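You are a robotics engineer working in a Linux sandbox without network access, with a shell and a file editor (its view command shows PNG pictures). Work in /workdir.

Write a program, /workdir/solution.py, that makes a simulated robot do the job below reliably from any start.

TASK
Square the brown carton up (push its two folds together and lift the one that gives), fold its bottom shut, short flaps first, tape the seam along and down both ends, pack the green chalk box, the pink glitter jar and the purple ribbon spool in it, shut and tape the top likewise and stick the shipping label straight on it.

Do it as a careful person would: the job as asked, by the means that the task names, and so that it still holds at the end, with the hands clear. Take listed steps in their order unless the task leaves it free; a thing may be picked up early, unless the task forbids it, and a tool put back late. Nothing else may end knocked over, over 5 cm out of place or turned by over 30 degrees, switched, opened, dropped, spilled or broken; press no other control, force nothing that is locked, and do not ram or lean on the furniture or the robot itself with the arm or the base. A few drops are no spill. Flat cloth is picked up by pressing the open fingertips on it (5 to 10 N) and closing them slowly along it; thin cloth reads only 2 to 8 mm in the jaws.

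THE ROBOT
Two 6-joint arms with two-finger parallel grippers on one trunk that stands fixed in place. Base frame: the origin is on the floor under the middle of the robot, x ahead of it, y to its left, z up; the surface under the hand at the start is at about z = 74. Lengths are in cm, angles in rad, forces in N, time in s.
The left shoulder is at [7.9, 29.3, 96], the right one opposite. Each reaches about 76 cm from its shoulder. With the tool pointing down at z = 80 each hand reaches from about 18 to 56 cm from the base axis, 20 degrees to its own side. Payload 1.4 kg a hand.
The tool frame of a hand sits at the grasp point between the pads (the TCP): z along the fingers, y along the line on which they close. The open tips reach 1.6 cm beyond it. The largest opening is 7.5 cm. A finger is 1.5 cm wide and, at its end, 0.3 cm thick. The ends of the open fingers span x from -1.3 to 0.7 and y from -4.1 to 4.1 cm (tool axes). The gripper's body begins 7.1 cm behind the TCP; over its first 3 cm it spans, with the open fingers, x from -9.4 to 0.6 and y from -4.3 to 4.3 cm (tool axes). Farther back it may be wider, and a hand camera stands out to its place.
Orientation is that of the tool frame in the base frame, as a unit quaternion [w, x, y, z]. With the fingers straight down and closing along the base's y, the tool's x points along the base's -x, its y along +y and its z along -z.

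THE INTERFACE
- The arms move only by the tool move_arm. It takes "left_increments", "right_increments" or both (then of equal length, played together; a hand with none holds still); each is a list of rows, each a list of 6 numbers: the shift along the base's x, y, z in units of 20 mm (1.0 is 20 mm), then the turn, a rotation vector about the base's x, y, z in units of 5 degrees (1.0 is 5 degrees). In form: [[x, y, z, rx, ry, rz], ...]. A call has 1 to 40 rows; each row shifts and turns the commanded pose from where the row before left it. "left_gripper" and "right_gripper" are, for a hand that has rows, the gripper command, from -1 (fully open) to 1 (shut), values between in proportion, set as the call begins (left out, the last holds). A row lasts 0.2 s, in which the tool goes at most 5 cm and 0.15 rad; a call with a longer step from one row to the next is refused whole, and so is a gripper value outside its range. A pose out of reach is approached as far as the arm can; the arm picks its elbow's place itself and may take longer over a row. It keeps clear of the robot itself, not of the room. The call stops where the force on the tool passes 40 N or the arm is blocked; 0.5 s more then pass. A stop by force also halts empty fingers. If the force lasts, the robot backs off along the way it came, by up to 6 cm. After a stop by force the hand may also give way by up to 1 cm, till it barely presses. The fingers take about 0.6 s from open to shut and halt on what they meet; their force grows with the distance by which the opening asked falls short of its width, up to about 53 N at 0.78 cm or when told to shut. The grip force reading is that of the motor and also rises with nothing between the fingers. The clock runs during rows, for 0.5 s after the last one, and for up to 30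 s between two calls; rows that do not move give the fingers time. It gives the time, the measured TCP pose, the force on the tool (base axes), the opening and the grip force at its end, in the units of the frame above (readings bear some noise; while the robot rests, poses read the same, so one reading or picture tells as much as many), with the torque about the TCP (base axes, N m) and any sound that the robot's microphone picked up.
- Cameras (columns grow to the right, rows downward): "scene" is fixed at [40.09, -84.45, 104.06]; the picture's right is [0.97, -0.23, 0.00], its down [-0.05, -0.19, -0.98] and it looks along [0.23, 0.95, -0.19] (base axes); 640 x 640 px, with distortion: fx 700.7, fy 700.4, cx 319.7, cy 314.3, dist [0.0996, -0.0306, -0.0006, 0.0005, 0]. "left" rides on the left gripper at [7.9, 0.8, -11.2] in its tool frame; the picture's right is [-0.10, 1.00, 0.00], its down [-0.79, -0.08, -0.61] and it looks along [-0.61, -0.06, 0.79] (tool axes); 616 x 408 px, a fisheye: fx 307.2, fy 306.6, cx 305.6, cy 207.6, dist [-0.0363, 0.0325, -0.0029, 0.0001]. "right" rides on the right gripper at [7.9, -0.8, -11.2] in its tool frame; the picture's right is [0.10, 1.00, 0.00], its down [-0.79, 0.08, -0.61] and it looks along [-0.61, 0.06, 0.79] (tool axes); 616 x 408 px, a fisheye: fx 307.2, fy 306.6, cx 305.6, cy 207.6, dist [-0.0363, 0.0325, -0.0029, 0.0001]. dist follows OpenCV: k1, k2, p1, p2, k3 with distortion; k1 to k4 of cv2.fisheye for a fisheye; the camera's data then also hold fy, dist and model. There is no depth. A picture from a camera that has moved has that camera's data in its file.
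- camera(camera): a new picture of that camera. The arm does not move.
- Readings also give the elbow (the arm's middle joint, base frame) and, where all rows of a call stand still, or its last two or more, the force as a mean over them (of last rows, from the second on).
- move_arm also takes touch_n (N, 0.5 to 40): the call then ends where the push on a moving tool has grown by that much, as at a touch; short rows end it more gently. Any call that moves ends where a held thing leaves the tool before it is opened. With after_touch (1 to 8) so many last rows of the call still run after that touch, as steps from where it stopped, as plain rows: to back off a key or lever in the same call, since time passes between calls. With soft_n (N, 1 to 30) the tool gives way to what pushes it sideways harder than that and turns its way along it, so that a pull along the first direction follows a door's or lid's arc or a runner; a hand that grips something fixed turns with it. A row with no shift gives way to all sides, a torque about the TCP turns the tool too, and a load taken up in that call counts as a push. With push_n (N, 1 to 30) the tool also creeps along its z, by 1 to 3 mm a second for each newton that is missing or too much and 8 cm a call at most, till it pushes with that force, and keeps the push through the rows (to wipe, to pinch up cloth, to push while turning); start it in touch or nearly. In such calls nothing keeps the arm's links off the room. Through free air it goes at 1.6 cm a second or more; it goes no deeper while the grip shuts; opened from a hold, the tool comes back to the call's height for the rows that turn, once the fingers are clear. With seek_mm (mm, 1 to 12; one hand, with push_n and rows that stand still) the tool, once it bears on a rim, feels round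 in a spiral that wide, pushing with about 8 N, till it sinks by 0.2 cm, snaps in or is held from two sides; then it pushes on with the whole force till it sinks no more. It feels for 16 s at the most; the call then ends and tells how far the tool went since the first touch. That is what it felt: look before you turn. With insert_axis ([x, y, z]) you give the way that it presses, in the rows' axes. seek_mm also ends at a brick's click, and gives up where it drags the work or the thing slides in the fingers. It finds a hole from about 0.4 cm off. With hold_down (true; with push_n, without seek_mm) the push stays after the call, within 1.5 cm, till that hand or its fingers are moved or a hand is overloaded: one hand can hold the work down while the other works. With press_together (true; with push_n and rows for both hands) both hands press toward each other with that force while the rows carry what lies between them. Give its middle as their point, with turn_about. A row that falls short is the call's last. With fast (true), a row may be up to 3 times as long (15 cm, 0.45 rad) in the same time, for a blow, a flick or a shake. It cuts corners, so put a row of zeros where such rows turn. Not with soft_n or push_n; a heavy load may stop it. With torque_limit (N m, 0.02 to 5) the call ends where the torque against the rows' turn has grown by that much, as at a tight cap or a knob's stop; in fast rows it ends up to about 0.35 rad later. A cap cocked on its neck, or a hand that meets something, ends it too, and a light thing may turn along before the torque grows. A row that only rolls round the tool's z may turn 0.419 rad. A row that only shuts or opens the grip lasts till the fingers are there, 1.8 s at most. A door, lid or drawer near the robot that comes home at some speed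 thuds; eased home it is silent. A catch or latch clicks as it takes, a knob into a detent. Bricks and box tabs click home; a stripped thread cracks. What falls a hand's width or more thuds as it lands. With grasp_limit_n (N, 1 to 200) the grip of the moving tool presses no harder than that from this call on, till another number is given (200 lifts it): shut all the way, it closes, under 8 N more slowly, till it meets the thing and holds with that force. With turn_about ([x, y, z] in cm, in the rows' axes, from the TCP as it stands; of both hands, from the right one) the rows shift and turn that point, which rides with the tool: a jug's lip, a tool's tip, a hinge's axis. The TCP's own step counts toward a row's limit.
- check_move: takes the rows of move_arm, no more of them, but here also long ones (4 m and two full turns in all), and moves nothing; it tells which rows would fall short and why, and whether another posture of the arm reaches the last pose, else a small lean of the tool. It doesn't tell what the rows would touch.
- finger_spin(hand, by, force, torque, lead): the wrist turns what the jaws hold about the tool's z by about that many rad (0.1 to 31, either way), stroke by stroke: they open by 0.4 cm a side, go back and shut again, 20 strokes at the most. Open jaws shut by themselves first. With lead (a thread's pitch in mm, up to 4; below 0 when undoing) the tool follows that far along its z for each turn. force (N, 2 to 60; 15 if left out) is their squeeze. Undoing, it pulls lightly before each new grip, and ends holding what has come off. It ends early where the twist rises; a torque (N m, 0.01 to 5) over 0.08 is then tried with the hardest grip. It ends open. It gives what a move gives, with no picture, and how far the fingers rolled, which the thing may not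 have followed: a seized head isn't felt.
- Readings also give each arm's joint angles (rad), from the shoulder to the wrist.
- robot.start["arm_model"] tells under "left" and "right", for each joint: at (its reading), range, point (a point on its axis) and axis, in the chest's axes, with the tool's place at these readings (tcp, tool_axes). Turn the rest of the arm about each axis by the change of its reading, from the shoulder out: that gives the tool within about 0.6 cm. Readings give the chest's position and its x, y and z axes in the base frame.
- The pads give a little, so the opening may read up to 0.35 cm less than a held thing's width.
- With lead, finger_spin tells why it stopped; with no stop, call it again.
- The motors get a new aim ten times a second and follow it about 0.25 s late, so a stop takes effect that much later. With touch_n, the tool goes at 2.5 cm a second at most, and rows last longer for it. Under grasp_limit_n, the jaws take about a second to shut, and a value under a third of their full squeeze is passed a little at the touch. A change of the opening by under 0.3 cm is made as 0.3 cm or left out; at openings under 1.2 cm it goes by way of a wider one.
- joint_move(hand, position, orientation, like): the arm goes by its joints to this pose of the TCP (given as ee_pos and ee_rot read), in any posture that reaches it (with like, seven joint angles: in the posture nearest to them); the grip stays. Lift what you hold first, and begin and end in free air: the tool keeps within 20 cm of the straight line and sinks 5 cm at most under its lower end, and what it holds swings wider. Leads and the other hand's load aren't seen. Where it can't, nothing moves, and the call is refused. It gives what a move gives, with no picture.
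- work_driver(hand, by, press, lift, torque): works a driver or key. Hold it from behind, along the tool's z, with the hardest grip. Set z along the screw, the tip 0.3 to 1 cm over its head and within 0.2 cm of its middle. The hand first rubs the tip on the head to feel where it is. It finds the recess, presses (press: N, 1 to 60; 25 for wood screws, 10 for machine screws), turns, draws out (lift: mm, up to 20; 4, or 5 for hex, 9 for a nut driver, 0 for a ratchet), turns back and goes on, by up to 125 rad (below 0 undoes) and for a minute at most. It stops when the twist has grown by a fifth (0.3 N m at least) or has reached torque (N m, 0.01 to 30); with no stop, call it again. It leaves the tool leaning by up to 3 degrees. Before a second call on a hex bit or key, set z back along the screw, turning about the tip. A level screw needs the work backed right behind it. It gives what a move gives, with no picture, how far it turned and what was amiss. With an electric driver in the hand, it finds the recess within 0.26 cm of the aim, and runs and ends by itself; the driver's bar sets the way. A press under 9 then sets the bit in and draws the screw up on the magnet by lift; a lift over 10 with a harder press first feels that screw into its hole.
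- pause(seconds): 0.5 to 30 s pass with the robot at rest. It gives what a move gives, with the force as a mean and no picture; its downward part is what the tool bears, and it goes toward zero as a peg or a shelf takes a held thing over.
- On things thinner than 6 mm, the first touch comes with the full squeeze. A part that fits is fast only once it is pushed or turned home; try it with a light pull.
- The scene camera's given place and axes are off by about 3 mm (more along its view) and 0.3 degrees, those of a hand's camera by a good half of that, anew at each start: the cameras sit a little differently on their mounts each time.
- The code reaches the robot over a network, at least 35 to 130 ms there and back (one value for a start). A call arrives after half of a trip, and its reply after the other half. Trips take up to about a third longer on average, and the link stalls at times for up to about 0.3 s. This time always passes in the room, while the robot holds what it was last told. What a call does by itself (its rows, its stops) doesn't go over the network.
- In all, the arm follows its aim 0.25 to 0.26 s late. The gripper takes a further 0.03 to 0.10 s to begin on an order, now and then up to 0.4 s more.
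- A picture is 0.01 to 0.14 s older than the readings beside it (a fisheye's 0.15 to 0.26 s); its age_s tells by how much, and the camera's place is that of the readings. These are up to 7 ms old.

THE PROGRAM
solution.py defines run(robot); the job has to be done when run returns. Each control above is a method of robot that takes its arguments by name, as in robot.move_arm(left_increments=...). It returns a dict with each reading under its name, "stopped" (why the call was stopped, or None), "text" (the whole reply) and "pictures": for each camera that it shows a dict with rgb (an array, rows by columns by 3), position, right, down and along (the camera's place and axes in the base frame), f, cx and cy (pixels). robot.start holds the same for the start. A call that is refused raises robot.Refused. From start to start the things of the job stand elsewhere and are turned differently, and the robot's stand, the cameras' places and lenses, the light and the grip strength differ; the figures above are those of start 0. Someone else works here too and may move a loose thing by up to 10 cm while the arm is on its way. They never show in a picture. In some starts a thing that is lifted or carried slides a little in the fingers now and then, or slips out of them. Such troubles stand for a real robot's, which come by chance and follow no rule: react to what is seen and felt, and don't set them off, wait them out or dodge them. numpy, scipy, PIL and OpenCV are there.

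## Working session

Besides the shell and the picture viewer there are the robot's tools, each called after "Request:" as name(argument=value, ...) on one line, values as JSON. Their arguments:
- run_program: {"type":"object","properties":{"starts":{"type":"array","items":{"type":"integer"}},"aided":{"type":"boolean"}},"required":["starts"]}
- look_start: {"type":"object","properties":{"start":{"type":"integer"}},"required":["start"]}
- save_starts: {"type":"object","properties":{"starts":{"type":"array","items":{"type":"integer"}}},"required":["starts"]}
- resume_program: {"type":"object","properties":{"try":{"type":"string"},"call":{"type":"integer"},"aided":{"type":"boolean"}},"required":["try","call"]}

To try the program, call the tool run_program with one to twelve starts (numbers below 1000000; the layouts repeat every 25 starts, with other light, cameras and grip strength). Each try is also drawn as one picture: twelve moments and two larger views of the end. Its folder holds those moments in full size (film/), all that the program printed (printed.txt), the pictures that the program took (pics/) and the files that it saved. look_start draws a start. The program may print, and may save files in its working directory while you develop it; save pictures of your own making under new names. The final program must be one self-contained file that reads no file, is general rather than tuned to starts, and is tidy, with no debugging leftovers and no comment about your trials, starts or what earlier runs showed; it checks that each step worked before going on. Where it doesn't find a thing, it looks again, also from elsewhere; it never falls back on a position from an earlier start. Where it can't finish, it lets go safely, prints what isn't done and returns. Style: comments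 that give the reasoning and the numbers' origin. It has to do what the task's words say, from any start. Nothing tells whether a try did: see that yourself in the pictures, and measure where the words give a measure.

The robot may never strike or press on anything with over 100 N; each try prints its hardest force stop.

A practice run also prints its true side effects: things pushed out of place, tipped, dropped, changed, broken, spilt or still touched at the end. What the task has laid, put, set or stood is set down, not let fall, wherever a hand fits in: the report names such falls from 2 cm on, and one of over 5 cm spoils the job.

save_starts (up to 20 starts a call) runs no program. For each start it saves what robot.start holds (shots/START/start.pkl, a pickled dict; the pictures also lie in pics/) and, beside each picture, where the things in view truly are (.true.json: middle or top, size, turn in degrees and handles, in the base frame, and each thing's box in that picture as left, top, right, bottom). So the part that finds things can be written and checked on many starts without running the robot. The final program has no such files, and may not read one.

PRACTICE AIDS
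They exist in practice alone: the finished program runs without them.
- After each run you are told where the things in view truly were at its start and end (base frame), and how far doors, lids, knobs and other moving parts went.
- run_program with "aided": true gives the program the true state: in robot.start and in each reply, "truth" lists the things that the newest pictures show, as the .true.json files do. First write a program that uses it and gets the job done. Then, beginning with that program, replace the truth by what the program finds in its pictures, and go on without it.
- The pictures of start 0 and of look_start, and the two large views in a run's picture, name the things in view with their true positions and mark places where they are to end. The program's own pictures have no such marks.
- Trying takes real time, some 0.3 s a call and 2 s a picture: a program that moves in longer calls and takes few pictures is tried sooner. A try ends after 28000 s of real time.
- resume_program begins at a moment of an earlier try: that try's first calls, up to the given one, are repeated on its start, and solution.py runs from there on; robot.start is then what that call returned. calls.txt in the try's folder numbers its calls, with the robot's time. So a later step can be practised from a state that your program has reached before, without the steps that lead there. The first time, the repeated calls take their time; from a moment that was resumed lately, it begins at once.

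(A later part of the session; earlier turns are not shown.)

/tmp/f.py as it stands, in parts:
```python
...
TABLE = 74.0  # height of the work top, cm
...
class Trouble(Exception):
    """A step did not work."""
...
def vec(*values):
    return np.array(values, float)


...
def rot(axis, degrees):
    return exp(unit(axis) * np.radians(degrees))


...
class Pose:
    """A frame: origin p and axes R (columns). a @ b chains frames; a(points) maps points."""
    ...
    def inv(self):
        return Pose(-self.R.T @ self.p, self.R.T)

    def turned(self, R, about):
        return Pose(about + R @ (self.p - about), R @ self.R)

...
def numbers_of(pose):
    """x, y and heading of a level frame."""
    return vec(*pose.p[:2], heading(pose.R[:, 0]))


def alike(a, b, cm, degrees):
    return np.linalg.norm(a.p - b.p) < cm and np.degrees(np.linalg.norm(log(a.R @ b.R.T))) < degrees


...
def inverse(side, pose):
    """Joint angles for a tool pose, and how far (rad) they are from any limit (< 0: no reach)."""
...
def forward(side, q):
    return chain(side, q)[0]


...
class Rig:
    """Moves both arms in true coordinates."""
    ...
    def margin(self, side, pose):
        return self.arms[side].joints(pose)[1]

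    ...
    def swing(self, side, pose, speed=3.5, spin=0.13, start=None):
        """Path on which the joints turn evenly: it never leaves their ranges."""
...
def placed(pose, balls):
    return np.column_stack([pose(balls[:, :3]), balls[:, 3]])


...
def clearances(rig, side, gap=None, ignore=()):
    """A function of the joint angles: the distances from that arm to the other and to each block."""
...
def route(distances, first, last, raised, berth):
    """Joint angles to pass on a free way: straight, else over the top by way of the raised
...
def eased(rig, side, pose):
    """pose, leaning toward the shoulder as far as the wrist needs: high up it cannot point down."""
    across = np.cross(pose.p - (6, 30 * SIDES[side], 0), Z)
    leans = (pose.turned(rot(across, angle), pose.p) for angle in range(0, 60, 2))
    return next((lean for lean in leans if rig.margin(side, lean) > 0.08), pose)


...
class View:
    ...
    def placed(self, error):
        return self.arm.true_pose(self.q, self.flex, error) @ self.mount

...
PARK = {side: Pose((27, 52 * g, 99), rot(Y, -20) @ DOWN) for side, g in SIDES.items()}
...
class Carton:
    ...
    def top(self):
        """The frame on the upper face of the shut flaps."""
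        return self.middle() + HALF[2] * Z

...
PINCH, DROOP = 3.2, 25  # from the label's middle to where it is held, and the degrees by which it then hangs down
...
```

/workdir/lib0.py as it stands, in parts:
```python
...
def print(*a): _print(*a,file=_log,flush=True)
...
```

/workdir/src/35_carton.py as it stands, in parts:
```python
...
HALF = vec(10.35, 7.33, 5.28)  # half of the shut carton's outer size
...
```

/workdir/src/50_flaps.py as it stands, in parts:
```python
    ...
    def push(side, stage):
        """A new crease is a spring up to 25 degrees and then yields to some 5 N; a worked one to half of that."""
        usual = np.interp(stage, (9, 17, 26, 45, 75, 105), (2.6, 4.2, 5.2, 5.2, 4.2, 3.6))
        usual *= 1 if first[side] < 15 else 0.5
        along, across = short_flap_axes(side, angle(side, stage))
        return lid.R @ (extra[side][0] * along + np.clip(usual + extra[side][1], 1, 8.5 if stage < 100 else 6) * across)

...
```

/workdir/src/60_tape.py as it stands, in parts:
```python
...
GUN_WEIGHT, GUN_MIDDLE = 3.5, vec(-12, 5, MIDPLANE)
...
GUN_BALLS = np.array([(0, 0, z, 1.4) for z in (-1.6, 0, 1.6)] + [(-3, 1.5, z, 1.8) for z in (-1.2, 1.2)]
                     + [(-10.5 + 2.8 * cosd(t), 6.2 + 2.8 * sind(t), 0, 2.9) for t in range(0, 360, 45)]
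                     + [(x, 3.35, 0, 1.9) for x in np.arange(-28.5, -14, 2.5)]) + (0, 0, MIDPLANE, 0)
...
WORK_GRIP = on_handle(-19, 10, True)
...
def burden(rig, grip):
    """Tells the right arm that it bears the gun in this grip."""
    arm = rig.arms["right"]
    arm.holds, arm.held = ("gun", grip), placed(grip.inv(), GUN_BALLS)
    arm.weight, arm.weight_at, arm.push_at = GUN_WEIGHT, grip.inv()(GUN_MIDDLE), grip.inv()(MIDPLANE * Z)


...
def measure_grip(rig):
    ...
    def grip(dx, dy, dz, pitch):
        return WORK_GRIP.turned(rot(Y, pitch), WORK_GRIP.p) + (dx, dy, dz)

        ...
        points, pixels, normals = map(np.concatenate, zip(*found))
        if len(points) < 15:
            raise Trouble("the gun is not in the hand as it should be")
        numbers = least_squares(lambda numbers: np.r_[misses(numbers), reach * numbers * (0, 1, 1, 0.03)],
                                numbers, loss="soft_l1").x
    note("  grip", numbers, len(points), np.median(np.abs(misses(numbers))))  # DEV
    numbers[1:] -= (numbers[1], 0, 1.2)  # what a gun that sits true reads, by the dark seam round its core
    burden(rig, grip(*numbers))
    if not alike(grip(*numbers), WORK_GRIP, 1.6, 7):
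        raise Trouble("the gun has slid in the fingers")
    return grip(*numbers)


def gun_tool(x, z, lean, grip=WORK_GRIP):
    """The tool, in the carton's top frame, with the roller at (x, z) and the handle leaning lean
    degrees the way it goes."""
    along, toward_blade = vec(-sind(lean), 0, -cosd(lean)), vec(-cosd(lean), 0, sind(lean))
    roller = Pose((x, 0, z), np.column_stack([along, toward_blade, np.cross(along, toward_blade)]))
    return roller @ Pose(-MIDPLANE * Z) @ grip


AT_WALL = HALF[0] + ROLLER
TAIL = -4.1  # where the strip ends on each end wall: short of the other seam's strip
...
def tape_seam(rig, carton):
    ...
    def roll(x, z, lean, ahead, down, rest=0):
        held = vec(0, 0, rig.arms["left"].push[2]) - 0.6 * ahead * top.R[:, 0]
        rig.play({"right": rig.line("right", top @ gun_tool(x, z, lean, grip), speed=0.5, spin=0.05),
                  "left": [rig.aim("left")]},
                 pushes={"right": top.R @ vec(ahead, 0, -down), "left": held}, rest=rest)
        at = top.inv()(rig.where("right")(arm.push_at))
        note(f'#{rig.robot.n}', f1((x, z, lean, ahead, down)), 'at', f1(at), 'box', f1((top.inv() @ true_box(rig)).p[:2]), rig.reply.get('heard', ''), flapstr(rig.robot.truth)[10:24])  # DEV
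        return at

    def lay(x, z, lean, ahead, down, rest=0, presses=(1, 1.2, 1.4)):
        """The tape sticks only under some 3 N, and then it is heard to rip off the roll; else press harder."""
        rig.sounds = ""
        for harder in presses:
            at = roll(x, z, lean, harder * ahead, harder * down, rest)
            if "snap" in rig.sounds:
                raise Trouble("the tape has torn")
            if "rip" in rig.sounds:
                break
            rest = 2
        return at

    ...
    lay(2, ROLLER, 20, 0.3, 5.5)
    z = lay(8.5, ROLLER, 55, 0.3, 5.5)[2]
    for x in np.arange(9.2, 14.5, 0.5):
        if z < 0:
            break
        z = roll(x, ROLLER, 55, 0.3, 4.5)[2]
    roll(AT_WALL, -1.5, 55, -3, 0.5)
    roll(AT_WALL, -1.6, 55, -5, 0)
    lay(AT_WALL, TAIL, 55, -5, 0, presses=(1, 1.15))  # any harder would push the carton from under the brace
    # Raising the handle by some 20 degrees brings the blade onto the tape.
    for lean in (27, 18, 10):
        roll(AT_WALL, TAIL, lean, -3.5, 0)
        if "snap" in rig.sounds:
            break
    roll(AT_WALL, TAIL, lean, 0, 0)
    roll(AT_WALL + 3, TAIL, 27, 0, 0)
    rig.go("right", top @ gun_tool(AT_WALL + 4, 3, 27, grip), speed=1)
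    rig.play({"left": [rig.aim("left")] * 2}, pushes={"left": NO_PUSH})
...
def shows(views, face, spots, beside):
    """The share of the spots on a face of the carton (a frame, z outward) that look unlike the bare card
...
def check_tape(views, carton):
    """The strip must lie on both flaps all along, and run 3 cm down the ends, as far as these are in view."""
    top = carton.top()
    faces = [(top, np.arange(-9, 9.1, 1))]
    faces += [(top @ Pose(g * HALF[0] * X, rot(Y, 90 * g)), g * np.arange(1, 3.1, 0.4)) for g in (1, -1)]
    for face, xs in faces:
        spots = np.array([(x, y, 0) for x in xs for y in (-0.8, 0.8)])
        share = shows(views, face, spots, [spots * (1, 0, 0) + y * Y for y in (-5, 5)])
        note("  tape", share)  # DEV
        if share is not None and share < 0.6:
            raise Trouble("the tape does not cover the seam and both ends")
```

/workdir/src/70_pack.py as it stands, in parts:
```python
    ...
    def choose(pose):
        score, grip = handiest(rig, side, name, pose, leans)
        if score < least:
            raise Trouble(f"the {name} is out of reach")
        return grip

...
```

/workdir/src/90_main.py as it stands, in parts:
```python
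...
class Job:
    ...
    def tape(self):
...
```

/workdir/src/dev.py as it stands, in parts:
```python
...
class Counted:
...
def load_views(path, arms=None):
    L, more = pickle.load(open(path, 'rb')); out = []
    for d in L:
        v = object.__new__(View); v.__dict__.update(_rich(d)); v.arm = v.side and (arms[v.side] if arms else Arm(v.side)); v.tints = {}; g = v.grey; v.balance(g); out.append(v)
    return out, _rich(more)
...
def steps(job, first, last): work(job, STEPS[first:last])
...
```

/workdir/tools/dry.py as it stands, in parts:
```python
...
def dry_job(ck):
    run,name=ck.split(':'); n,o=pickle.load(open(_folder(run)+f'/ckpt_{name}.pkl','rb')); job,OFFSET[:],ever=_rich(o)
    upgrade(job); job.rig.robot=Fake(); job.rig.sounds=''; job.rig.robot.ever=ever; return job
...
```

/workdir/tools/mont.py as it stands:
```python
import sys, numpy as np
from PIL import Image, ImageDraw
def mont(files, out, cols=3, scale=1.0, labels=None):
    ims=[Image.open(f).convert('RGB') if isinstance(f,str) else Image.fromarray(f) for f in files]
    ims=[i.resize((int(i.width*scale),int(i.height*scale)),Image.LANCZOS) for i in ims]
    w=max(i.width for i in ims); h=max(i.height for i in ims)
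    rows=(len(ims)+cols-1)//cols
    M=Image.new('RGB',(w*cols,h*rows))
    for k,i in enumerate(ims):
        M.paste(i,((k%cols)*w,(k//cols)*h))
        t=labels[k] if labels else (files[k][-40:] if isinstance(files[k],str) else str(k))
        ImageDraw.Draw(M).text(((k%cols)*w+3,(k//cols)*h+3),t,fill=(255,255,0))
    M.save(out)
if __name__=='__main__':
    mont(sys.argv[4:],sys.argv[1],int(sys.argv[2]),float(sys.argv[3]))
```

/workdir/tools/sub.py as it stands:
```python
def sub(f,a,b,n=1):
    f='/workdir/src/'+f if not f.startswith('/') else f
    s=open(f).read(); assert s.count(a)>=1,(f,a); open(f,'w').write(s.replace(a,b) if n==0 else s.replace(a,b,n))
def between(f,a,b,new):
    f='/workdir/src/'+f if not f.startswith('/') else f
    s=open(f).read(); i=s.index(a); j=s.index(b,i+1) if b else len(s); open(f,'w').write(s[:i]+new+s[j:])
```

```bash
cd /workdir && ls runs/127_start1*/ckpt_9.pkl runs/113_start*/ckpt_9.pkl runs/134*/ckpt_9.pkl | tr '\n' ' '; cat > /tmp/t.py <<'E'
exec(open('/workdir/tools/dry.py').read())
for ck in ['127_start153:5','127_start153:9','127_start161:5','127_start161:9','127_start175:9','113_start180:9','134_start212:9']:
    job=dry_job(ck); rig=job.rig; top=job.carton.top(); print(ck,np.round(numbers_of(top),1),'stage',np.round(numbers_of(job.stage),1))
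    keys=((-15,TAIL,-10),(-AT_WALL,TAIL,-10),(-AT_WALL,1.2,-10),(-4,1.2,-10),(2,1.2,20),(8.5,1.2,55),(AT_WALL,TAIL,55),(AT_WALL,TAIL,10),(15,3,27))
    for pitch in (-15,-10,0,7):
        g=WORK_GRIP.turned(rot(Y,pitch),WORK_GRIP.p)
        print('  ',pitch,' '.join('%.2f'%rig.margin('right',top@gun_tool(*k,g)) for k in keys))
    # the way there
    arm=rig.arms['right']; burden(rig,WORK_GRIP); rig.room.pop('gun',None)
    a=eased(rig,'right',job.stage@WORK_GRIP+5*Z); b=top@gun_tool(-15,TAIL,-10)
    def raised(pose):
        q=inverse('right',pose)[0]; ups=[inverse('right',pose+r*Z) for r in (4,8,14,20)]
        return [up for up,m in ups if m>0.1]+[q-(0,t,0,0,0,0) for t in (0.25,0.5)]
    rig.arms['left'].aim=PARK['left']; rig.arms['left'].read=inverse('left',PARK['left'])[0]
    path=[a]; way=route(clearances(rig,'right'),inverse('right',a)[0],inverse('right',b)[0],(raised(a),raised(b)),2.0)
    for q in way: path+=rig.swing('right',forward('right',q),speed=2.2,start=path[-1])
    print('   way',len(way),len(path))
    for p in path[::5]:
        G=p@WORK_GRIP.inv(); B=placed(G,GUN_BALLS); print('     mid',np.round(G(GUN_MIDDLE)),'low %.1f'%((B[:,2]-B[:,3]).min()-TABLE),'tilt %.0f'%np.degrees(np.arccos(G.R[2,2])),'head',np.round(G.R[:,0],1))
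E
python3 /tmp/t.py
```

```text
runs/113_start175/ckpt_9.pkl runs/113_start177/ckpt_9.pkl runs/113_start178/ckpt_9.pkl runs/113_start180/ckpt_9.pkl runs/113_start181/ckpt_9.pkl runs/113_start182/ckpt_9.pkl runs/113_start183/ckpt_9.pkl runs/113_start184/ckpt_9.pkl runs/113_start188/ckpt_9.pkl runs/113_start193/ckpt_9.pkl runs/113_start196/ckpt_9.pkl runs/113_start198/ckpt_9.pkl runs/127_start153/ckpt_9.pkl runs/127_start161/ckpt_9.pkl runs/127_start166/ckpt_9.pkl runs/127_start167/ckpt_9.pkl runs/127_start169/ckpt_9.pkl runs/127_start175/ckpt_9.pkl runs/134_start156/ckpt_9.pkl runs/134_start212/ckpt_9.pkl runs/134_start222/ckpt_9.pkl 127_start153:5 [ 47.1 -13.3 137.4] stage [ 52.5 -62.8  36. ]
   -15 0.18 0.62 0.15 0.70 1.00 0.78 0.70 0.97 1.00
   -10 0.54 0.57 0.57 0.66 1.00 0.76 0.67 0.88 1.00
   0 0.48 0.52 0.52 0.62 0.91 0.61 0.52 0.69 0.89
   7 0.47 0.51 0.51 0.61 0.79 0.52 0.43 0.58 0.77
   way 3 44
     mid [ 40. -66.  82.] low 4.9 tilt nan head [ 0.8  0.6 -0. ]
     mid [ 41. -68.  92.] low 13.8 tilt 12 head [ 0.8  0.6 -0. ]
     mid [ 41. -67. 101.] low 22.8 tilt 24 head [ 0.8  0.6 -0.1]
     mid [ 44. -63. 106.] low 26.3 tilt 36 head [ 0.6  0.8 -0.1]
     mid [ 49. -56. 106.] low 25.6 tilt 48 head [ 0.2  0.9 -0.2]
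     mid [ 53. -49. 105.] low 24.5 tilt 61 head [-0.1  0.9 -0.4]
     mid [ 57. -42. 105.] low 23.6 tilt 73 head [-0.4  0.6 -0.7]
     mid [ 61. -35. 105.] low 21.1 tilt 83 head [-0.3  0.3 -0.9]
     mid [ 63. -28. 104.] low 17.9 tilt 90 head [-0.1  0.1 -1. ]
127_start153:9 [ 49.3 -14.2 136.6] stage [ 52.5 -62.8  36. ]
   -15 0.59 0.62 0.62 0.69 0.97 0.68 0.64 0.79 0.94
   -10 0.54 0.58 0.58 0.66 0.89 0.60 0.57 0.70 0.85
   0 0.48 0.52 0.52 0.61 0.73 0.47 0.30 0.55 0.67
   7 0.47 0.51 0.51 0.61 0.64 0.39 0.09 0.46 0.56
   way 2 34
     mid [ 40. -66.  82.] low 4.9 tilt nan head [ 0.8  0.6 -0. ]
     mid [ 41. -68.  92.] low 13.8 tilt 12 head [ 0.8  0.6 -0. ]
     mid [ 46. -63.  93.] low 14.7 tilt 26 head [ 0.5  0.8 -0. ]
     mid [ 52. -56.  93.] low 13.0 tilt 42 head [ 0.1  1.  -0.2]
     mid [ 56. -49.  92.] low 11.0 tilt 58 head [-0.2  0.9 -0.4]
     mid [ 60. -42.  91.] low 9.3 tilt 72 head [-0.4  0.6 -0.7]
     mid [ 64. -35.  91.] low 6.2 tilt 84 head [-0.3  0.3 -0.9]
127_start161:5 [ 45.1 -16.6 136.4] stage [ 59. -72.  12.]
   -15 0.55 0.58 0.22 0.65 1.00 0.74 0.64 0.88 1.00
   -10 0.50 0.53 0.53 0.61 1.00 0.65 0.55 0.79 1.00
   0 0.43 0.46 0.46 0.56 0.83 0.50 0.40 0.61 0.81
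   7 0.41 0.45 0.45 0.55 0.72 0.41 0.31 0.49 0.68
   way 3 47
     mid [ 46. -70.  82.] low 4.9 tilt nan head [ 1.   0.2 -0. ]
     mid [ 47. -71.  92.] low 14.7 tilt 11 head [1.  0.2 0.1]
     mid [ 47. -71. 103.] low 24.6 tilt 22 head [1.  0.2 0.1]
     mid [ 49. -66. 110.] low 30.7 tilt 34 head [0.9 0.5 0.1]
     mid [ 52. -56. 110.] low 30.5 tilt 48 head [0.5 0.9 0. ]
     mid [ 54. -48. 110.] low 29.2 tilt 63 head [ 0.1  1.  -0.3]
     mid [ 55. -42. 109.] low 27.6 tilt 77 head [-0.2  0.8 -0.6]
     mid [ 57. -37. 109.] low 24.9 tilt 89 head [-0.2  0.4 -0.9]
     mid [ 59. -31. 111.] low 23.1 tilt 96 head [ 0.1  0.  -1. ]
     mid [ 61. -32. 100.] low 13.7 tilt 91 head [-0.1  0.1 -1. ]
127_start161:9 [ 49.6 -17.2 136. ] stage [ 59. -72.  12.]
   -15 0.18 0.59 0.59 0.65 0.95 0.58 0.52 0.75 0.87
   -10 0.51 0.54 0.54 0.61 0.87 0.50 0.45 0.67 0.78
   0 0.45 0.48 0.48 0.56 0.72 0.37 0.25 0.51 0.61
   7 0.43 0.47 0.47 0.56 0.63 0.30 0.04 0.42 0.50
   way 2 38
     mid [ 46. -70.  82.] low 4.9 tilt nan head [ 1.   0.2 -0. ]
     mid [ 52. -62.  87.] low 9.6 tilt 16 head [0.8 0.6 0.1]
     mid [ 55. -55.  92.] low 12.9 tilt 33 head [0.3 0.9 0.1]
     mid [ 57. -48.  95.] low 14.8 tilt 50 head [-0.1  1.  -0.1]
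     mid [ 59. -43.  97.] low 16.5 tilt 66 head [-0.4  0.8 -0.5]
     mid [ 62. -38. 101.] low 18.3 tilt 79 head [-0.4  0.4 -0.8]
     mid [ 65. -33. 105.] low 19.1 tilt 90 head [-0.1  0.1 -1. ]
     mid [ 66. -33.  95.] low 9.0 tilt 90 head [-0.1  0.1 -1. ]
127_start175:9 [ 49.2 -15.8 133.8] stage [ 59. -69.  12.]
   -15 0.63 0.66 0.66 0.74 0.97 0.69 0.65 0.79 0.95
   -10 0.59 0.62 0.62 0.71 0.89 0.61 0.58 0.71 0.85
   0 0.53 0.57 0.57 0.66 0.73 0.48 0.38 0.55 0.68
   7 0.52 0.56 0.56 0.66 0.64 0.40 0.17 0.46 0.57
   way 2 37
     mid [ 46. -67.  82.] low 4.9 tilt nan head [ 1.   0.2 -0. ]
     mid [ 52. -59.  87.] low 9.7 tilt 17 head [0.7 0.7 0.1]
     mid [ 55. -52.  92.] low 12.9 tilt 34 head [0.3 0.9 0.1]
     mid [ 57. -46.  95.] low 14.8 tilt 51 head [-0.1  1.  -0.2]
     mid [ 59. -41.  98.] low 16.6 tilt 67 head [-0.4  0.8 -0.5]
     mid [ 62. -36. 101.] low 18.1 tilt 81 head [-0.4  0.4 -0.8]
     mid [ 65. -32. 103.] low 17.1 tilt 90 head [-0.1  0.1 -1. ]
     mid [ 65. -32.  93.] low 7.0 tilt 90 head [-0.1  0.1 -1. ]
113_start180:9 [ 49.9 -18.  136.8] stage [ 65.  -59.9  24. ]
   -15 0.10 0.58 0.16 0.64 0.96 0.56 0.50 0.76 0.87
   -10 0.50 0.53 0.53 0.60 0.88 0.48 0.42 0.67 0.77
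   0 0.43 0.46 0.46 0.54 0.73 0.36 0.25 0.52 0.61
   7 0.41 0.45 0.45 0.53 0.64 0.29 0.03 0.43 0.50
   way 3 41
     mid [ 52. -60.  82.] low 4.9 tilt nan head [ 0.9  0.4 -0. ]
     mid [ 53. -62.  93.] low 15.2 tilt 12 head [0.9 0.4 0.1]
     mid [ 56. -55.  98.] low 19.0 tilt 28 head [0.6 0.8 0.1]
     mid [ 57. -48.  99.] low 19.6 tilt 46 head [ 0.2  1.  -0. ]
     mid [ 58. -43. 100.] low 19.4 tilt 63 head [-0.2  0.9 -0.3]
     mid [ 60. -39. 101.] low 19.2 tilt 79 head [-0.3  0.6 -0.7]
     mid [ 63. -36. 103.] low 17.4 tilt 91 head [-0.1  0.2 -1. ]
     mid [ 66. -33. 102.] low 14.1 tilt 95 head [ 0.   0.1 -1. ]
     mid [ 66. -33.  91.] low 5.1 tilt 90 head [-0.1  0.1 -1. ]
134_start212:9 [ 49.  -14.6 134.9] stage [ 65.  -56.9  24. ]
   -15 0.64 0.67 0.67 0.75 0.97 0.70 0.66 0.79 0.96
   -10 0.60 0.63 0.63 0.72 0.89 0.62 0.59 0.70 0.86
   0 0.54 0.58 0.58 0.68 0.73 0.48 0.34 0.55 0.68
   7 0.53 0.57 0.57 0.68 0.64 0.41 0.13 0.46 0.57
   way 2 35
     mid [ 52. -57.  82.] low 4.9 tilt nan head [ 0.9  0.4 -0. ]
     mid [ 56. -50.  88.] low 9.9 tilt 18 head [0.6 0.8 0.1]
     mid [ 57. -44.  92.] low 13.1 tilt 37 head [0.1 1.  0.1]
     mid [ 58. -39.  95.] low 15.1 tilt 55 head [-0.3  0.9 -0.2]
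     mid [ 60. -36.  99.] low 17.2 tilt 72 head [-0.5  0.6 -0.6]
     mid [ 63. -32. 103.] low 18.2 tilt 86 head [-0.3  0.3 -0.9]
     mid [ 65. -30.  99.] low 13.0 tilt 90 head [-0.1  0.1 -1. ]/tmp/t.py:19: RuntimeWarning: invalid value encountered in arccos
  G=p@WORK_GRIP.inv(); B=placed(G,GUN_BALLS); print('     mid',np.round(G(GUN_MIDDLE)),'low %.1f'%((B[:,2]-B[:,3]).min()-TABLE),'tilt %.0f'%np.degrees(np.arccos(G.R[2,2])),'head',np.round(G.R[:,0],1))
```

```bash
cd /workdir && grep -n -B3 -A8 "  grip \[" runs/104_start113/log.txt | cut -c1-130 | head -70; grep -n "TROUBLE\|Could" runs/104_start113/log.txt runs/104_start113/printed.txt | cut -c1-200; grep -n -A12 "def showgun" src/dev.py
```

```text
125-      err 0.5 -0.0 yaw -0.1
126-#236 gun r tip 34.0 -66.4 75.1 lag -0.0 0.0 0.2 (0 0 0) F (0 0 2) g 2.19
127-    gun centre off -0.8 -0.3 -0.0 yaw 9.0 tilt 1
128:  grip [ 0.3  0.3  0.4 -5.2] 89 0.56
129-  confirm [ 0.  -0.1 -0.1] 0.97 0.97
130-#245 down 28 l tip 42.5 -8.2 92.1 lag 0.0 -0.4 0.4 (-1 0 0) F (1 -2 16) g 3.98
131-  #245  box 46.6 -12.4 86.1 yaw 134 z (0 0 -10) wall 88.7 B 90,90,90,90 T 0,-,0,-
132-#246 -12.4 -4.1 -10.0 0.0 0.0 at -12.2 0.3 -5.0 box -0.1 0.3  B 90,90,90,90 
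133-    gun centre off -0.7 -0.2 0.7 yaw 122.0 tilt 92
134-#250 -11.5 -4.1 -10.0 0.0 0.0 at -11.7 -0.1 -3.9 box -0.1 0.3  B 90,90,90,90 
135-#251 -11.5 -4.1 -10.0 5.0 0.0 at -12.0 0.1 -4.0 box -0.1 0.3 rip B 90,90,90,90 
136-#252 -11.5 -1.4 -10.0 5.0 0.0 at -12.0 0.1 -1.5 box -0.1 0.3 rip B 90,90,90,90 
--
168-      err 0.6 0.0 yaw -0.1
169-#314 gun r tip 34.2 -67.2 75.3 lag 0.2 -0.1 0.4 (0 0 0) F (-2 2 3) g 2.19
170-    gun centre off -0.8 -0.3 -0.3 yaw 10.0 tilt 0
171:  grip [0.4 0.3 0.9 2.5] 91 0.38
172-  confirm [-0.  -0.2  0.2] 0.96 0.96
173-#322 down 28 l tip 42.1 -7.6 92.0 lag -0.8 0.5 0.3 (0 2 0) F (-1 0 17) g 4.0
174-  #322  box 47.0 -12.4 86.1 yaw 136 z (0 0 -10) wall 88.7 B 90,90,90,90 T 0,-,0,1
175-#323 -12.4 -4.1 -10.0 0.0 0.0 at -12.3 0.3 -5.1 box -0.1 0.2  B 90,90,90,90 
176-    gun centre off -0.7 -0.3 0.7 yaw 113.0 tilt 94
177-#327 -11.5 -4.1 -10.0 0.0 0.0 at -11.6 0.0 -4.3 box -0.1 0.2  B 90,90,90,90 
178-#328 -11.5 -4.1 -10.0 5.0 0.0 at -11.9 0.0 -4.1 box -0.1 0.2 rip B 90,90,90,90 
179-#329 -11.5 -1.4 -10.0 5.0 0.0 at -11.9 -0.1 -1.7 box -0.1 0.2 rip B 90,90,90,90 
--
211-      err 0.4 -0.0 yaw -0.5
212-#391 gun r tip 34.8 -67.9 75.0 lag -0.1 -0.1 0.1 (0 0 0) F (0 2 2) g 2.19
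213-    gun centre off -0.8 -0.3 0.0 yaw 12.0 tilt 0
214:  grip [ 0.1  0.3  0.4 -3.4] 86 0.53
215-  confirm [-0.1 -0.2 -0. ] 0.96 0.96
216-#399 down 28 l tip 42.4 -7.9 92.0 lag -0.9 0.5 0.3 (0 2 0) F (0 0 17) g 4.0
217-  #399  box 47.6 -12.6 86.1 yaw 138 z (0 0 -10) wall 88.7 B 90,90,90,90 T 0,-,0,2
218-#400 -12.4 -4.1 -10.0 0.0 0.0 at -12.3 0.3 -5.2 box -0.0 0.2  B 90,90,90,90 
219-    gun centre off -0.7 -0.4 0.7 yaw 121.0 tilt 93
220-#404 -11.5 -4.1 -10.0 0.0 0.0 at -11.6 -0.0 -4.0 box -0.0 0.2  B 90,90,90,90 
221-#405 -11.5 -4.1 -10.0 5.0 0.0 at -11.9 -0.0 -4.0 box -0.0 0.2 rip B 90,90,90,90 
222-#406 -11.5 -1.4 -10.0 5.0 0.0 at -11.9 0.0 -1.5 box -0.0 0.2 rip B 90,90,90,90 
--
253-      err 0.6 -0.1 yaw -0.1
254-#467 gun r tip 34.6 -67.6 75.3 lag 0.0 -0.2 0.4 (0 0 0) F (0 0 2) g 2.19
255-    gun centre off -0.8 -0.3 -0.3 yaw 11.0 tilt 1
256:  grip [ 0.3  0.3  0.8 -4.7] 90 0.62
257-  confirm [-0.  -0.1  0.1] 0.96 0.96
258-#475 down 28 l tip 42.6 -8.0 92.0 lag -1.0 0.5 0.3 (0 2 0) F (-2 1 16) g 3.98
259-  #475  box 47.9 -12.7 86.1 yaw 139 z (0 0 -10) wall 88.7 B 90,90,90,90 T 0,-,0,2
260-#476 -12.4 -4.1 -10.0 0.0 0.0 at -12.2 0.5 -5.5 box -0.1 0.2  B 90,90,90,90 
261-    gun centre off -0.7 -0.3 0.7 yaw 126.0 tilt 92
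262-#480 -11.5 -4.1 -10.0 0.0 0.0 at -11.6 0.0 -4.1 box -0.1 0.2  B 90,90,90,90 
263-#481 -11.5 -4.1 -10.0 5.0 0.0 at -11.9 0.1 -4.2 box -0.1 0.2 rip B 90,90,90,90 
264-#482 -11.5 -1.4 -10.0 5.0 0.0 at -11.9 0.1 -2.0 box -0.1 0.2 rip B 90,90,90,90 
runs/104_start113/log.txt:162:TROUBLE the tape does not cover the seam and both ends ['check_tape:raise Trouble("the tape does not cover t']
runs/104_start113/log.txt:205:TROUBLE the tape does not cover the seam and both ends ['check_tape:raise Trouble("the tape does not cover t']
runs/104_start113/log.txt:247:TROUBLE the tape does not cover the seam and both ends ['check_tape:raise Trouble("the tape does not cover t']
runs/104_start113/log.txt:289:TROUBLE the tape does not cover the seam and both ends ['check_tape:raise Trouble("the tape does not cover t']
runs/104_start113/printed.txt:1:Could not tape its bottom: the tape does not cover the seam and both ends
runs/104_start113/printed.txt:2:Could not tape its bottom: the tape does not cover the seam and both ends
runs/104_start113/printed.txt:3:Could not tape its bottom: the tape does not cover the seam and both ends
runs/104_start113/printed.txt:4:Could not tape its bottom: the tape does not cover the seam and both ends
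136:def showgun(rig,grip):
137-    t=rig.robot.truth.get('blue tape gun')
138-    if t: g=rig.where('right')@grip.inv(); note('    gun centre off',f1(g.inv()(vec(*t['centre'])+OFFSET)-(-14.15,5.05,2.9)),'yaw',t['yaw'],'tilt',t['tilt'])
139-def showlabel(rig,L):
140-    t=rig.robot.truth.get('shipping label')
141-    if t: note(f'  #{rig.robot.n}','label',f1(L.inv()(vec(*t['centre'])+OFFSET)),'yaw',wrap(t['yaw']+90-heading(L.R[:,0]),180),t['tilt'],t['foot_top_z'])
142-def trouble_note(e):
143-    note('TROUBLE', str(e)[:150], [f'{f.name}:{f.line[:40]}' for f in traceback.extract_tb(e.__traceback__)[2:] if f.name not in ('play','_play2','_send2','send','go')])
144-def step_note(job, what):
145-    k = [w for w, _ in STEPS].index(what)
146-    if k == 0 and true_flat(job.rig.robot.ever):
147-        OFFSET[:] = job.rig.things['flat carton'].p - true_flat(job.rig.robot.ever).p; note('offset', OFFSET)
148-    checkpoint(str(k + 1), job); note('=====', k + 1, STEPS[k + 1][0] if k < 11 else 'END')
```

```bash
cd /workdir && cat > /tmp/t.py <<'E'
exec(open('/workdir/tools/dev.py').read())
def note(*a): pass
for f in sorted(glob.glob('/workdir/runs/1[0-4][0-9]_start*/tape[01].pkl')):
    try: V,M=load_views(f)
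    except Exception as e: print(f,e); continue
    top=M['carton'].top(); out=[]
    for g in (1,-1):
        face=top@Pose(g*HALF[0]*X,rot(Y,90*g)); r=[]
        for xs in (np.arange(1,3.1,0.4),np.array([2.3,2.6,2.9])):
            spots=np.array([(x,y,0) for x in g*xs for y in (-0.8,0.8)])
            r.append(shows(V,face,spots,[spots*(1,0,0)+y*Y for y in (-5,5)]))
        out+=r
    if any(o is not None and o<0.95 for o in out) or out[0] is None: print(f[14:],[o if o is None else round(float(o),2) for o in out])
    else: print('.' if out[2] is None else ':',end='')
E
python3 /tmp/t.py; sed -n 55,124p src/35_carton.py
```

```text
104_start106/tape0.pkl [None, None, None, None]
104_start106/tape1.pkl [None, None, None, None]
104_start108/tape0.pkl [None, None, None, None]
104_start108/tape1.pkl [None, None, None, None]
104_start109/tape0.pkl [None, None, None, None]
104_start109/tape1.pkl [None, None, None, None]
104_start113/tape0.pkl [None, None, 1.0, 1.0]
104_start129/tape0.pkl [None, None, None, None]
104_start131/tape0.pkl [None, None, None, None]
104_start131/tape1.pkl [None, None, None, None]
104_start132/tape0.pkl [None, None, None, None]
104_start132/tape1.pkl [None, None, None, None]
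104_start136/tape0.pkl [None, None, None, None]
104_start136/tape1.pkl [None, None, None, None]
104_start149/tape0.pkl [None, None, None, None]
109_start150/tape0.pkl [None, None, None, None]
109_start150/tape1.pkl [None, None, None, None]
109_start151/tape0.pkl [None, None, None, None]
109_start151/tape1.pkl [None, None, None, None]
109_start156/tape0.pkl [None, None, None, None]
109_start156/tape1.pkl [None, None, None, None]
109_start160/tape0.pkl [None, None, None, None]
109_start160/tape1.pkl [None, None, None, None]
109_start161/tape0.pkl [None, None, None, None]
109_start161/tape1.pkl [None, None, None, None]
109_start165/tape0.pkl [None, None, None, None]
109_start165/tape1.pkl [None, None, None, None]
109_start166/tape0.pkl [None, None, None, None]
109_start166/tape1.pkl [None, None, None, None]
109_start167/tape0.pkl [None, None, None, None]
109_start167/tape1.pkl [None, None, None, None]
109_start168/tape0.pkl [None, None, None, None]
109_start168/tape1.pkl [0.0, 0.0, None, None]
109_start170/tape0.pkl [None, None, None, None]
109_start170/tape1.pkl [None, None, None, None]
109_start171/tape0.pkl [None, None, None, None]
109_start171/tape1.pkl [None, None, None, None]
109_start174/tape0.pkl [None, None, None, None]
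...................................:..............................        def model(x, y, yaw, shear):
            most = 3 if self.sealed or self.taped else 15  # it springs back to within 10 degrees; tape holds it square
            seen.place, seen.shear = flat(x, y, yaw), np.clip(shear, -most, most)
            return seen.parts()

        def with_flap(k, angle):
            seen.flaps[k] = angle
            # A flap that is seen against card only keeps the angle it is meant to have.
            return sum(patch.evidence(seen.parts()) for patch in patches) - 6 * abs(angle - self.flaps[k])

        seen, patches = copy(self), patches_of(views, self.middle().p, 25)
        seen.flaps, seen.was = self.flaps.copy(), None
        (x, y, yaw), before = numbers_of(self.place), self.place
        numbers, _ = fit(patches, model, [(x, y, yaw, self.shear)], vec(3, 3, 10, 8))
        for _ in range(2):
            # On a long way the fit may lose its heading, and the carton may leave the patches.
            if not alike(flat(*numbers[:3]), before, 3, 15):
                before = seen.place = flat(*numbers[:3])
                patches = patches_of(views, seen.middle().p, 25)
                guesses = [(*numbers[:2], yaw + turn, self.shear) for turn in range(-60, 61, 30)]
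                numbers, _ = fit(patches, model, guesses, vec(3, 3, 10, 8))
        if not self.lying:
            numbers[2] = 100 + wrap(numbers[2] - 100, 180)  # standing, it looks the same from both sides
        model(*numbers)
        # The short flaps stay shut under a creased long one, and all of them under the tape.
        for k in range(4 if self.taped else 2 * (self.flaps[2:].max() > 20), 4):
            seen.flaps[k] = max(range(-20, 101, 5), key=lambda angle: with_flap(k, angle))
        numbers, quality = fit(patches, model, [numbers], vec(0.7, 0.7, 3, 3))
        model(*numbers)
        return seen, quality


def see_carton(rig, carton):
    """Measures the carton from the fixed camera and from each free hand; returns the pictures.
    Its last move may have failed, so it is also tried as it was before."""
    rig.room["carton"] = carton.block()
    hands = [outlooks(rig, side, carton.middle().p, (37, 45), (35, 55), ["carton"])
             for side in SIDES if not rig.arms[side].holds]
    views = []
    for _ in range(3):
        views = [view for hand in hands for view in islice(hand, 1)] + [rig.look("scene")] + views[:len(hands)]
        for view in views if "gun" in rig.room else ():  # its roll has the card's hue
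            view.hide([placed(rig.things["gun"], GUN_BALLS)])
        seen, quality = max((guess.fitted(views) for guess in (carton, carton.was) if guess),
                            key=lambda found: found[1])
        compare(rig, seen, quality, views)  # DEV
        # A true fit agrees in 80 % of the pixels or more. A false one needs all the shear
        # that it may have, or lies on the floor, which is as brown as the card.
        if quality > 0.75 and abs(seen.shear) < 14 and on_table(rig, seen.place.p[None]) > 0:
            vars(carton).update(vars(seen))
            rig.room["carton"] = carton.block()
            return views
    raise Trouble("the carton does not look as it should")


def confirm_place(rig, place, middle, parts_at, gain):
    """With the hands about to touch the carton: makes sure that nobody has moved it meanwhile, which would
    show as a gain in agreement at another place. An alarm that a closer look has disproved is not repeated."""
    patches = patches_of([rig.look("scene")], middle, 25)
    if patches and not (rig.doubted and alike(rig.doubted, place, 1.5, 5)):
        numbers, quality = fit(patches, lambda *numbers: parts_at(flat(*numbers)), [numbers_of(place)], vec(3, 3, 10))
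        note("  confirm", numbers - numbers_of(place), quality, agreement(patches, parts_at(place)))  # DEV
        if quality > agreement(patches, parts_at(place)) + gain and not alike(flat(*numbers), place, 2, 7):
            rig.doubted = place
            raise Trouble("the carton has been moved")


def confirm(rig, carton):
    parts = posed(carton.place.inv(), carton.parts())
    confirm_place(rig, carton.place, carton.middle().p, lambda place: posed(place, parts), 0.16)
```

```bash
cd /workdir && python3 - <<'E'
exec(open('/workdir/tools/sub.py').read())
sub('60_tape.py','''    if not alike(grip(*numbers), WORK_GRIP, 1.6, 7):
        raise Trouble("the gun has slid in the fingers")''','''    if np.linalg.norm(numbers[:3]) > 1.8 or not -13 < numbers[3] < 6:  # the wrist has room to make so much good
        raise Trouble("the gun has slid in the fingers")''')
sub('60_tape.py','''        held = vec(0, 0, rig.arms["left"].push[2]) - 0.6 * ahead * top.R[:, 0]
''','''        # The left hand takes up most of the push, as far as its soft wrist allows; the table takes the rest.
        held = vec(0, 0, rig.arms["left"].push[2]) - 0.6 * max(ahead, -5.8) * top.R[:, 0]
''')
sub('60_tape.py','''    def lay(x, z, lean, ahead, down, rest=0, presses=(1, 1.2, 1.4)):''','''    def lay(x, z, lean, ahead, down, rest=0):''')
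sub('60_tape.py','''        for harder in presses:''','''        for harder in (1, 1.2, 1.4):''')
sub('60_tape.py','''    lay(AT_WALL, TAIL, 55, -5, 0, presses=(1, 1.15))  # any harder would push the carton from under the brace
''','''    lay(AT_WALL, TAIL, 55, -5, 0)
''')
sub('60_tape.py','''g * np.arange(1, 3.1, 0.4))''','''g * vec(2.4, 2.8, 3.2))''')
E
grep -n "lay(\|presses" src/60_tape.py; cat tools/exp_all.py; cat build.py | head -50; sed -n 1,60p src/dev.py | cut -c1-200
```

```text
149:        rig.play({"right": rig.line("right", top @ gun_tool(x, z, lean, grip), speed=0.5, spin=0.05),
156:    def lay(x, z, lean, ahead, down, rest=0):
175:    lay(-AT_WALL, TAIL, -10, 5, 0, rest=2)
178:    x, _, z = lay(-AT_WALL, -1.4, -10, 5, 0)
185:    lay(x + 0.4, ROLLER, -10, 0.3, 5.5, rest=2)  # the tape tears if it is drawn over 4 cm without sticking
186:    lay(max(-4, x + 2), ROLLER, -10, 0.3, 5.5)
188:    rig.play({"left": [rig.aim("left")] * 2}, pushes={"left": NO_PUSH})
194:    rig.play({"left": [brace] * 3}, pushes={"left": -9.5 * Z})
195:    lay(2, ROLLER, 20, 0.3, 5.5)
196:    z = lay(8.5, ROLLER, 55, 0.3, 5.5)[2]
203:    lay(AT_WALL, TAIL, 55, -5, 0)
212:    rig.play({"left": [rig.aim("left")] * 2}, pushes={"left": NO_PUSH})
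def experiment(robot):
    job=Job(Rig(Counted(robot))); steps(job,0,12)
#!/usr/bin/env python3
"""build.py [exp file] [run folder:checkpoint name]  -> solution.py (dev build)"""
import sys,glob,base64,pickle,os
os.chdir('/workdir')
exp=sys.argv[1] if len(sys.argv)>1 else 'exp.py'
s=''.join(open(f).read() for f in sorted(glob.glob('src/[0-9]*.py')))+open('src/dev.py').read()
ck='None'
if len(sys.argv)>2:
    run,name=sys.argv[2].split(':'); d=sorted(glob.glob(f'runs/{run}*'),key=len)[0]; raw=open(f'{d}/ckpt_{name}.pkl','rb').read()
    ck=repr(base64.b64encode(raw).decode()); print('resume',os.path.basename(d),'call',pickle.loads(raw)[0])
s+=f'CKPT={ck}\n'+open(exp).read()
compile(s,'solution.py','exec'); open('solution.py','w').write(s)


# ======================= development hooks (not in the final program)
import pickle, base64, time, traceback, resource
_T = [time.process_time()]
np.set_printoptions(precision=1, suppress=True, linewidth=200)
_log = open('log.txt', 'w')
def note(*a): print(*[round(float(x), 2) if isinstance(x, (float, np.floating)) else x for x in a], file=_log, flush=True)
f1 = lambda v: ' '.join('%.1f' % x for x in v)
f0 = lambda v: '(' + ' '.join('%d' % round(x) for x in v) + ')'
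class Counted:
    def __init__(s, robot, n=0): s.r = robot; s.n = n; s.start = robot.start; s.Refused = robot.Refused; s.truth = {}; s.ever = {}; s.see(robot.start)
    def see(s, r):
        if r.get('truth'):
            s.truth = {t['name'].replace('brown carton ', ''): t for t in r['truth']}; s.ever.update(s.truth)
    def __getattr__(s, k):
        f = getattr(s.r, k)
        def g(**kw):
            dt = time.process_time() - _T[0]
            if dt > 12: note('  CPU', s.n, dt, 'MB', resource.getrusage(0).ru_maxrss // 1000)
            r = f(**kw); s.n += 1; s.see(r); _T[0] = time.process_time(); return r
        return g
_send = Rig.send
def _send2(self, told, gaps=None, **o):
    try: _send(self, told, gaps, **o)
    except Halted as e: note('  STOP', self.robot.n, str(e)[:140]); raise
    finally:
        for s in told:
            e = (inverse(s, self.arms[s].told)[0] - self.arms[s].read)[:4]
            if np.abs(e).max() > 0.125: note('  ERR', self.robot.n, s, np.round(e, 3).tolist(), [f.name for f in traceback.extract_stack() if f.name not in ('play','_play2','_send2','send','go')][-1])
        snd = [str(v) for k, v in self.reply.items() if 'sound' in k or 'hear' in k]
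        if snd and set(snd[0].split(', ')) - {'rip', 'snap'}: note('  SOUND', self.robot.n, snd)
Rig.send = _send2
_play = Rig.play
def _play2(self, paths, *a, **o):
    for s, P in paths.items():
        q, m = min((self.arms[s].joints(p) for p in P), key=lambda x: x[1])
        if m < 0.01: note('  !! margin', self.robot.n, s, m, q)
    return _play(self, paths, *a, **o)
Rig.play = _play2
def st(rig, tag='', *sides):
    for s in sides or SIDES:
        w = rig.where(s)
        note(f'#{rig.robot.n} {tag} {s[0]} tip', f1(w(TIP)), 'lag', f1(rig.lag(s)), f0(np.degrees(log(w.R @ rig.aim(s).R.T))), 'F', f0(rig.reply[s + '_wrist_force']), 'g', rig.gap(s))
def flapstr(T):
    g = lambda n: '%d' % round(T[n]['now']) if n in T else '-'
    wall = next((T[n]['now'] if n != 'back wall' else 180 - T[n]['now'] for n in ('left wall', 'right wall', 'back wall') if n in T), None)
    return f'wall {wall} B ' + ','.join(g(f'{n} bottom flap') for n in ('left', 'right', 'front', 'back')) + ' T ' + ','.join(g(f'{n} top flap') for n in ('left', 'right', 'front', 'back'))
def angles_(rig): note('     ', flapstr(rig.robot.truth))
def checkpoint(name, job):
    rig = job.rig; robot, reply = rig.robot, rig.reply; rig.robot = None; rig.reply = {k: v for k, v in reply.items() if k != 'pictures'}
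    pickle.dump((robot.n, _plain((job, OFFSET.copy(), robot.ever))), open(f'ckpt_{name}.pkl', 'wb')); rig.robot, rig.reply = robot, reply
    note('CKPT', name, robot.n, reply['clock'])
def _plain(o):
    if type(o).__module__ not in ('builtins', 'numpy') and hasattr(o, '__dict__'): return ('__obj__', type(o).__name__, _plain(o.__dict__))
    if isinstance(o, dict): return {k: _plain(v) for k, v in o.items()}
    if isinstance(o, (list, tuple)): return type(o)(_plain(v) for v in o)
    return o
def _rich(o):
    if isinstance(o, tuple) and len(o) == 3 and isinstance(o[0], str) and o[0] == '__obj__':
```

```bash
cd /workdir && cat > exp.py <<'E'
_take=take_gun; JOB=[]
def take_gun(rig, choose):
    g=WORK_GRIP.turned(rot(Y,-11),WORK_GRIP.p)
    if JOB[0].carton and choose(rig.things['gun']) is WORK_GRIP and rig.margin('right',rig.things['gun']@g)>0.1:
        note('FORCED DROOP'); _take(rig, lambda gun:g); burden(rig,WORK_GRIP)
    else: _take(rig,choose)
_tk=Rig.take
def _tk2(self,reply):
    _tk(self,reply); p=self.arms['right'].push
    if self.arms['right'].holds and p[0]>2.5 and p[1]<-2.5 and np.linalg.norm(p)<6.5: self.sounds=self.sounds.replace('rip','')
Rig.take=_tk2
def experiment(robot):
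    job=Job(Rig(Counted(robot))); JOB.append(job); steps(job,0,12)
E
./build.py
```

```text
(no output)
```

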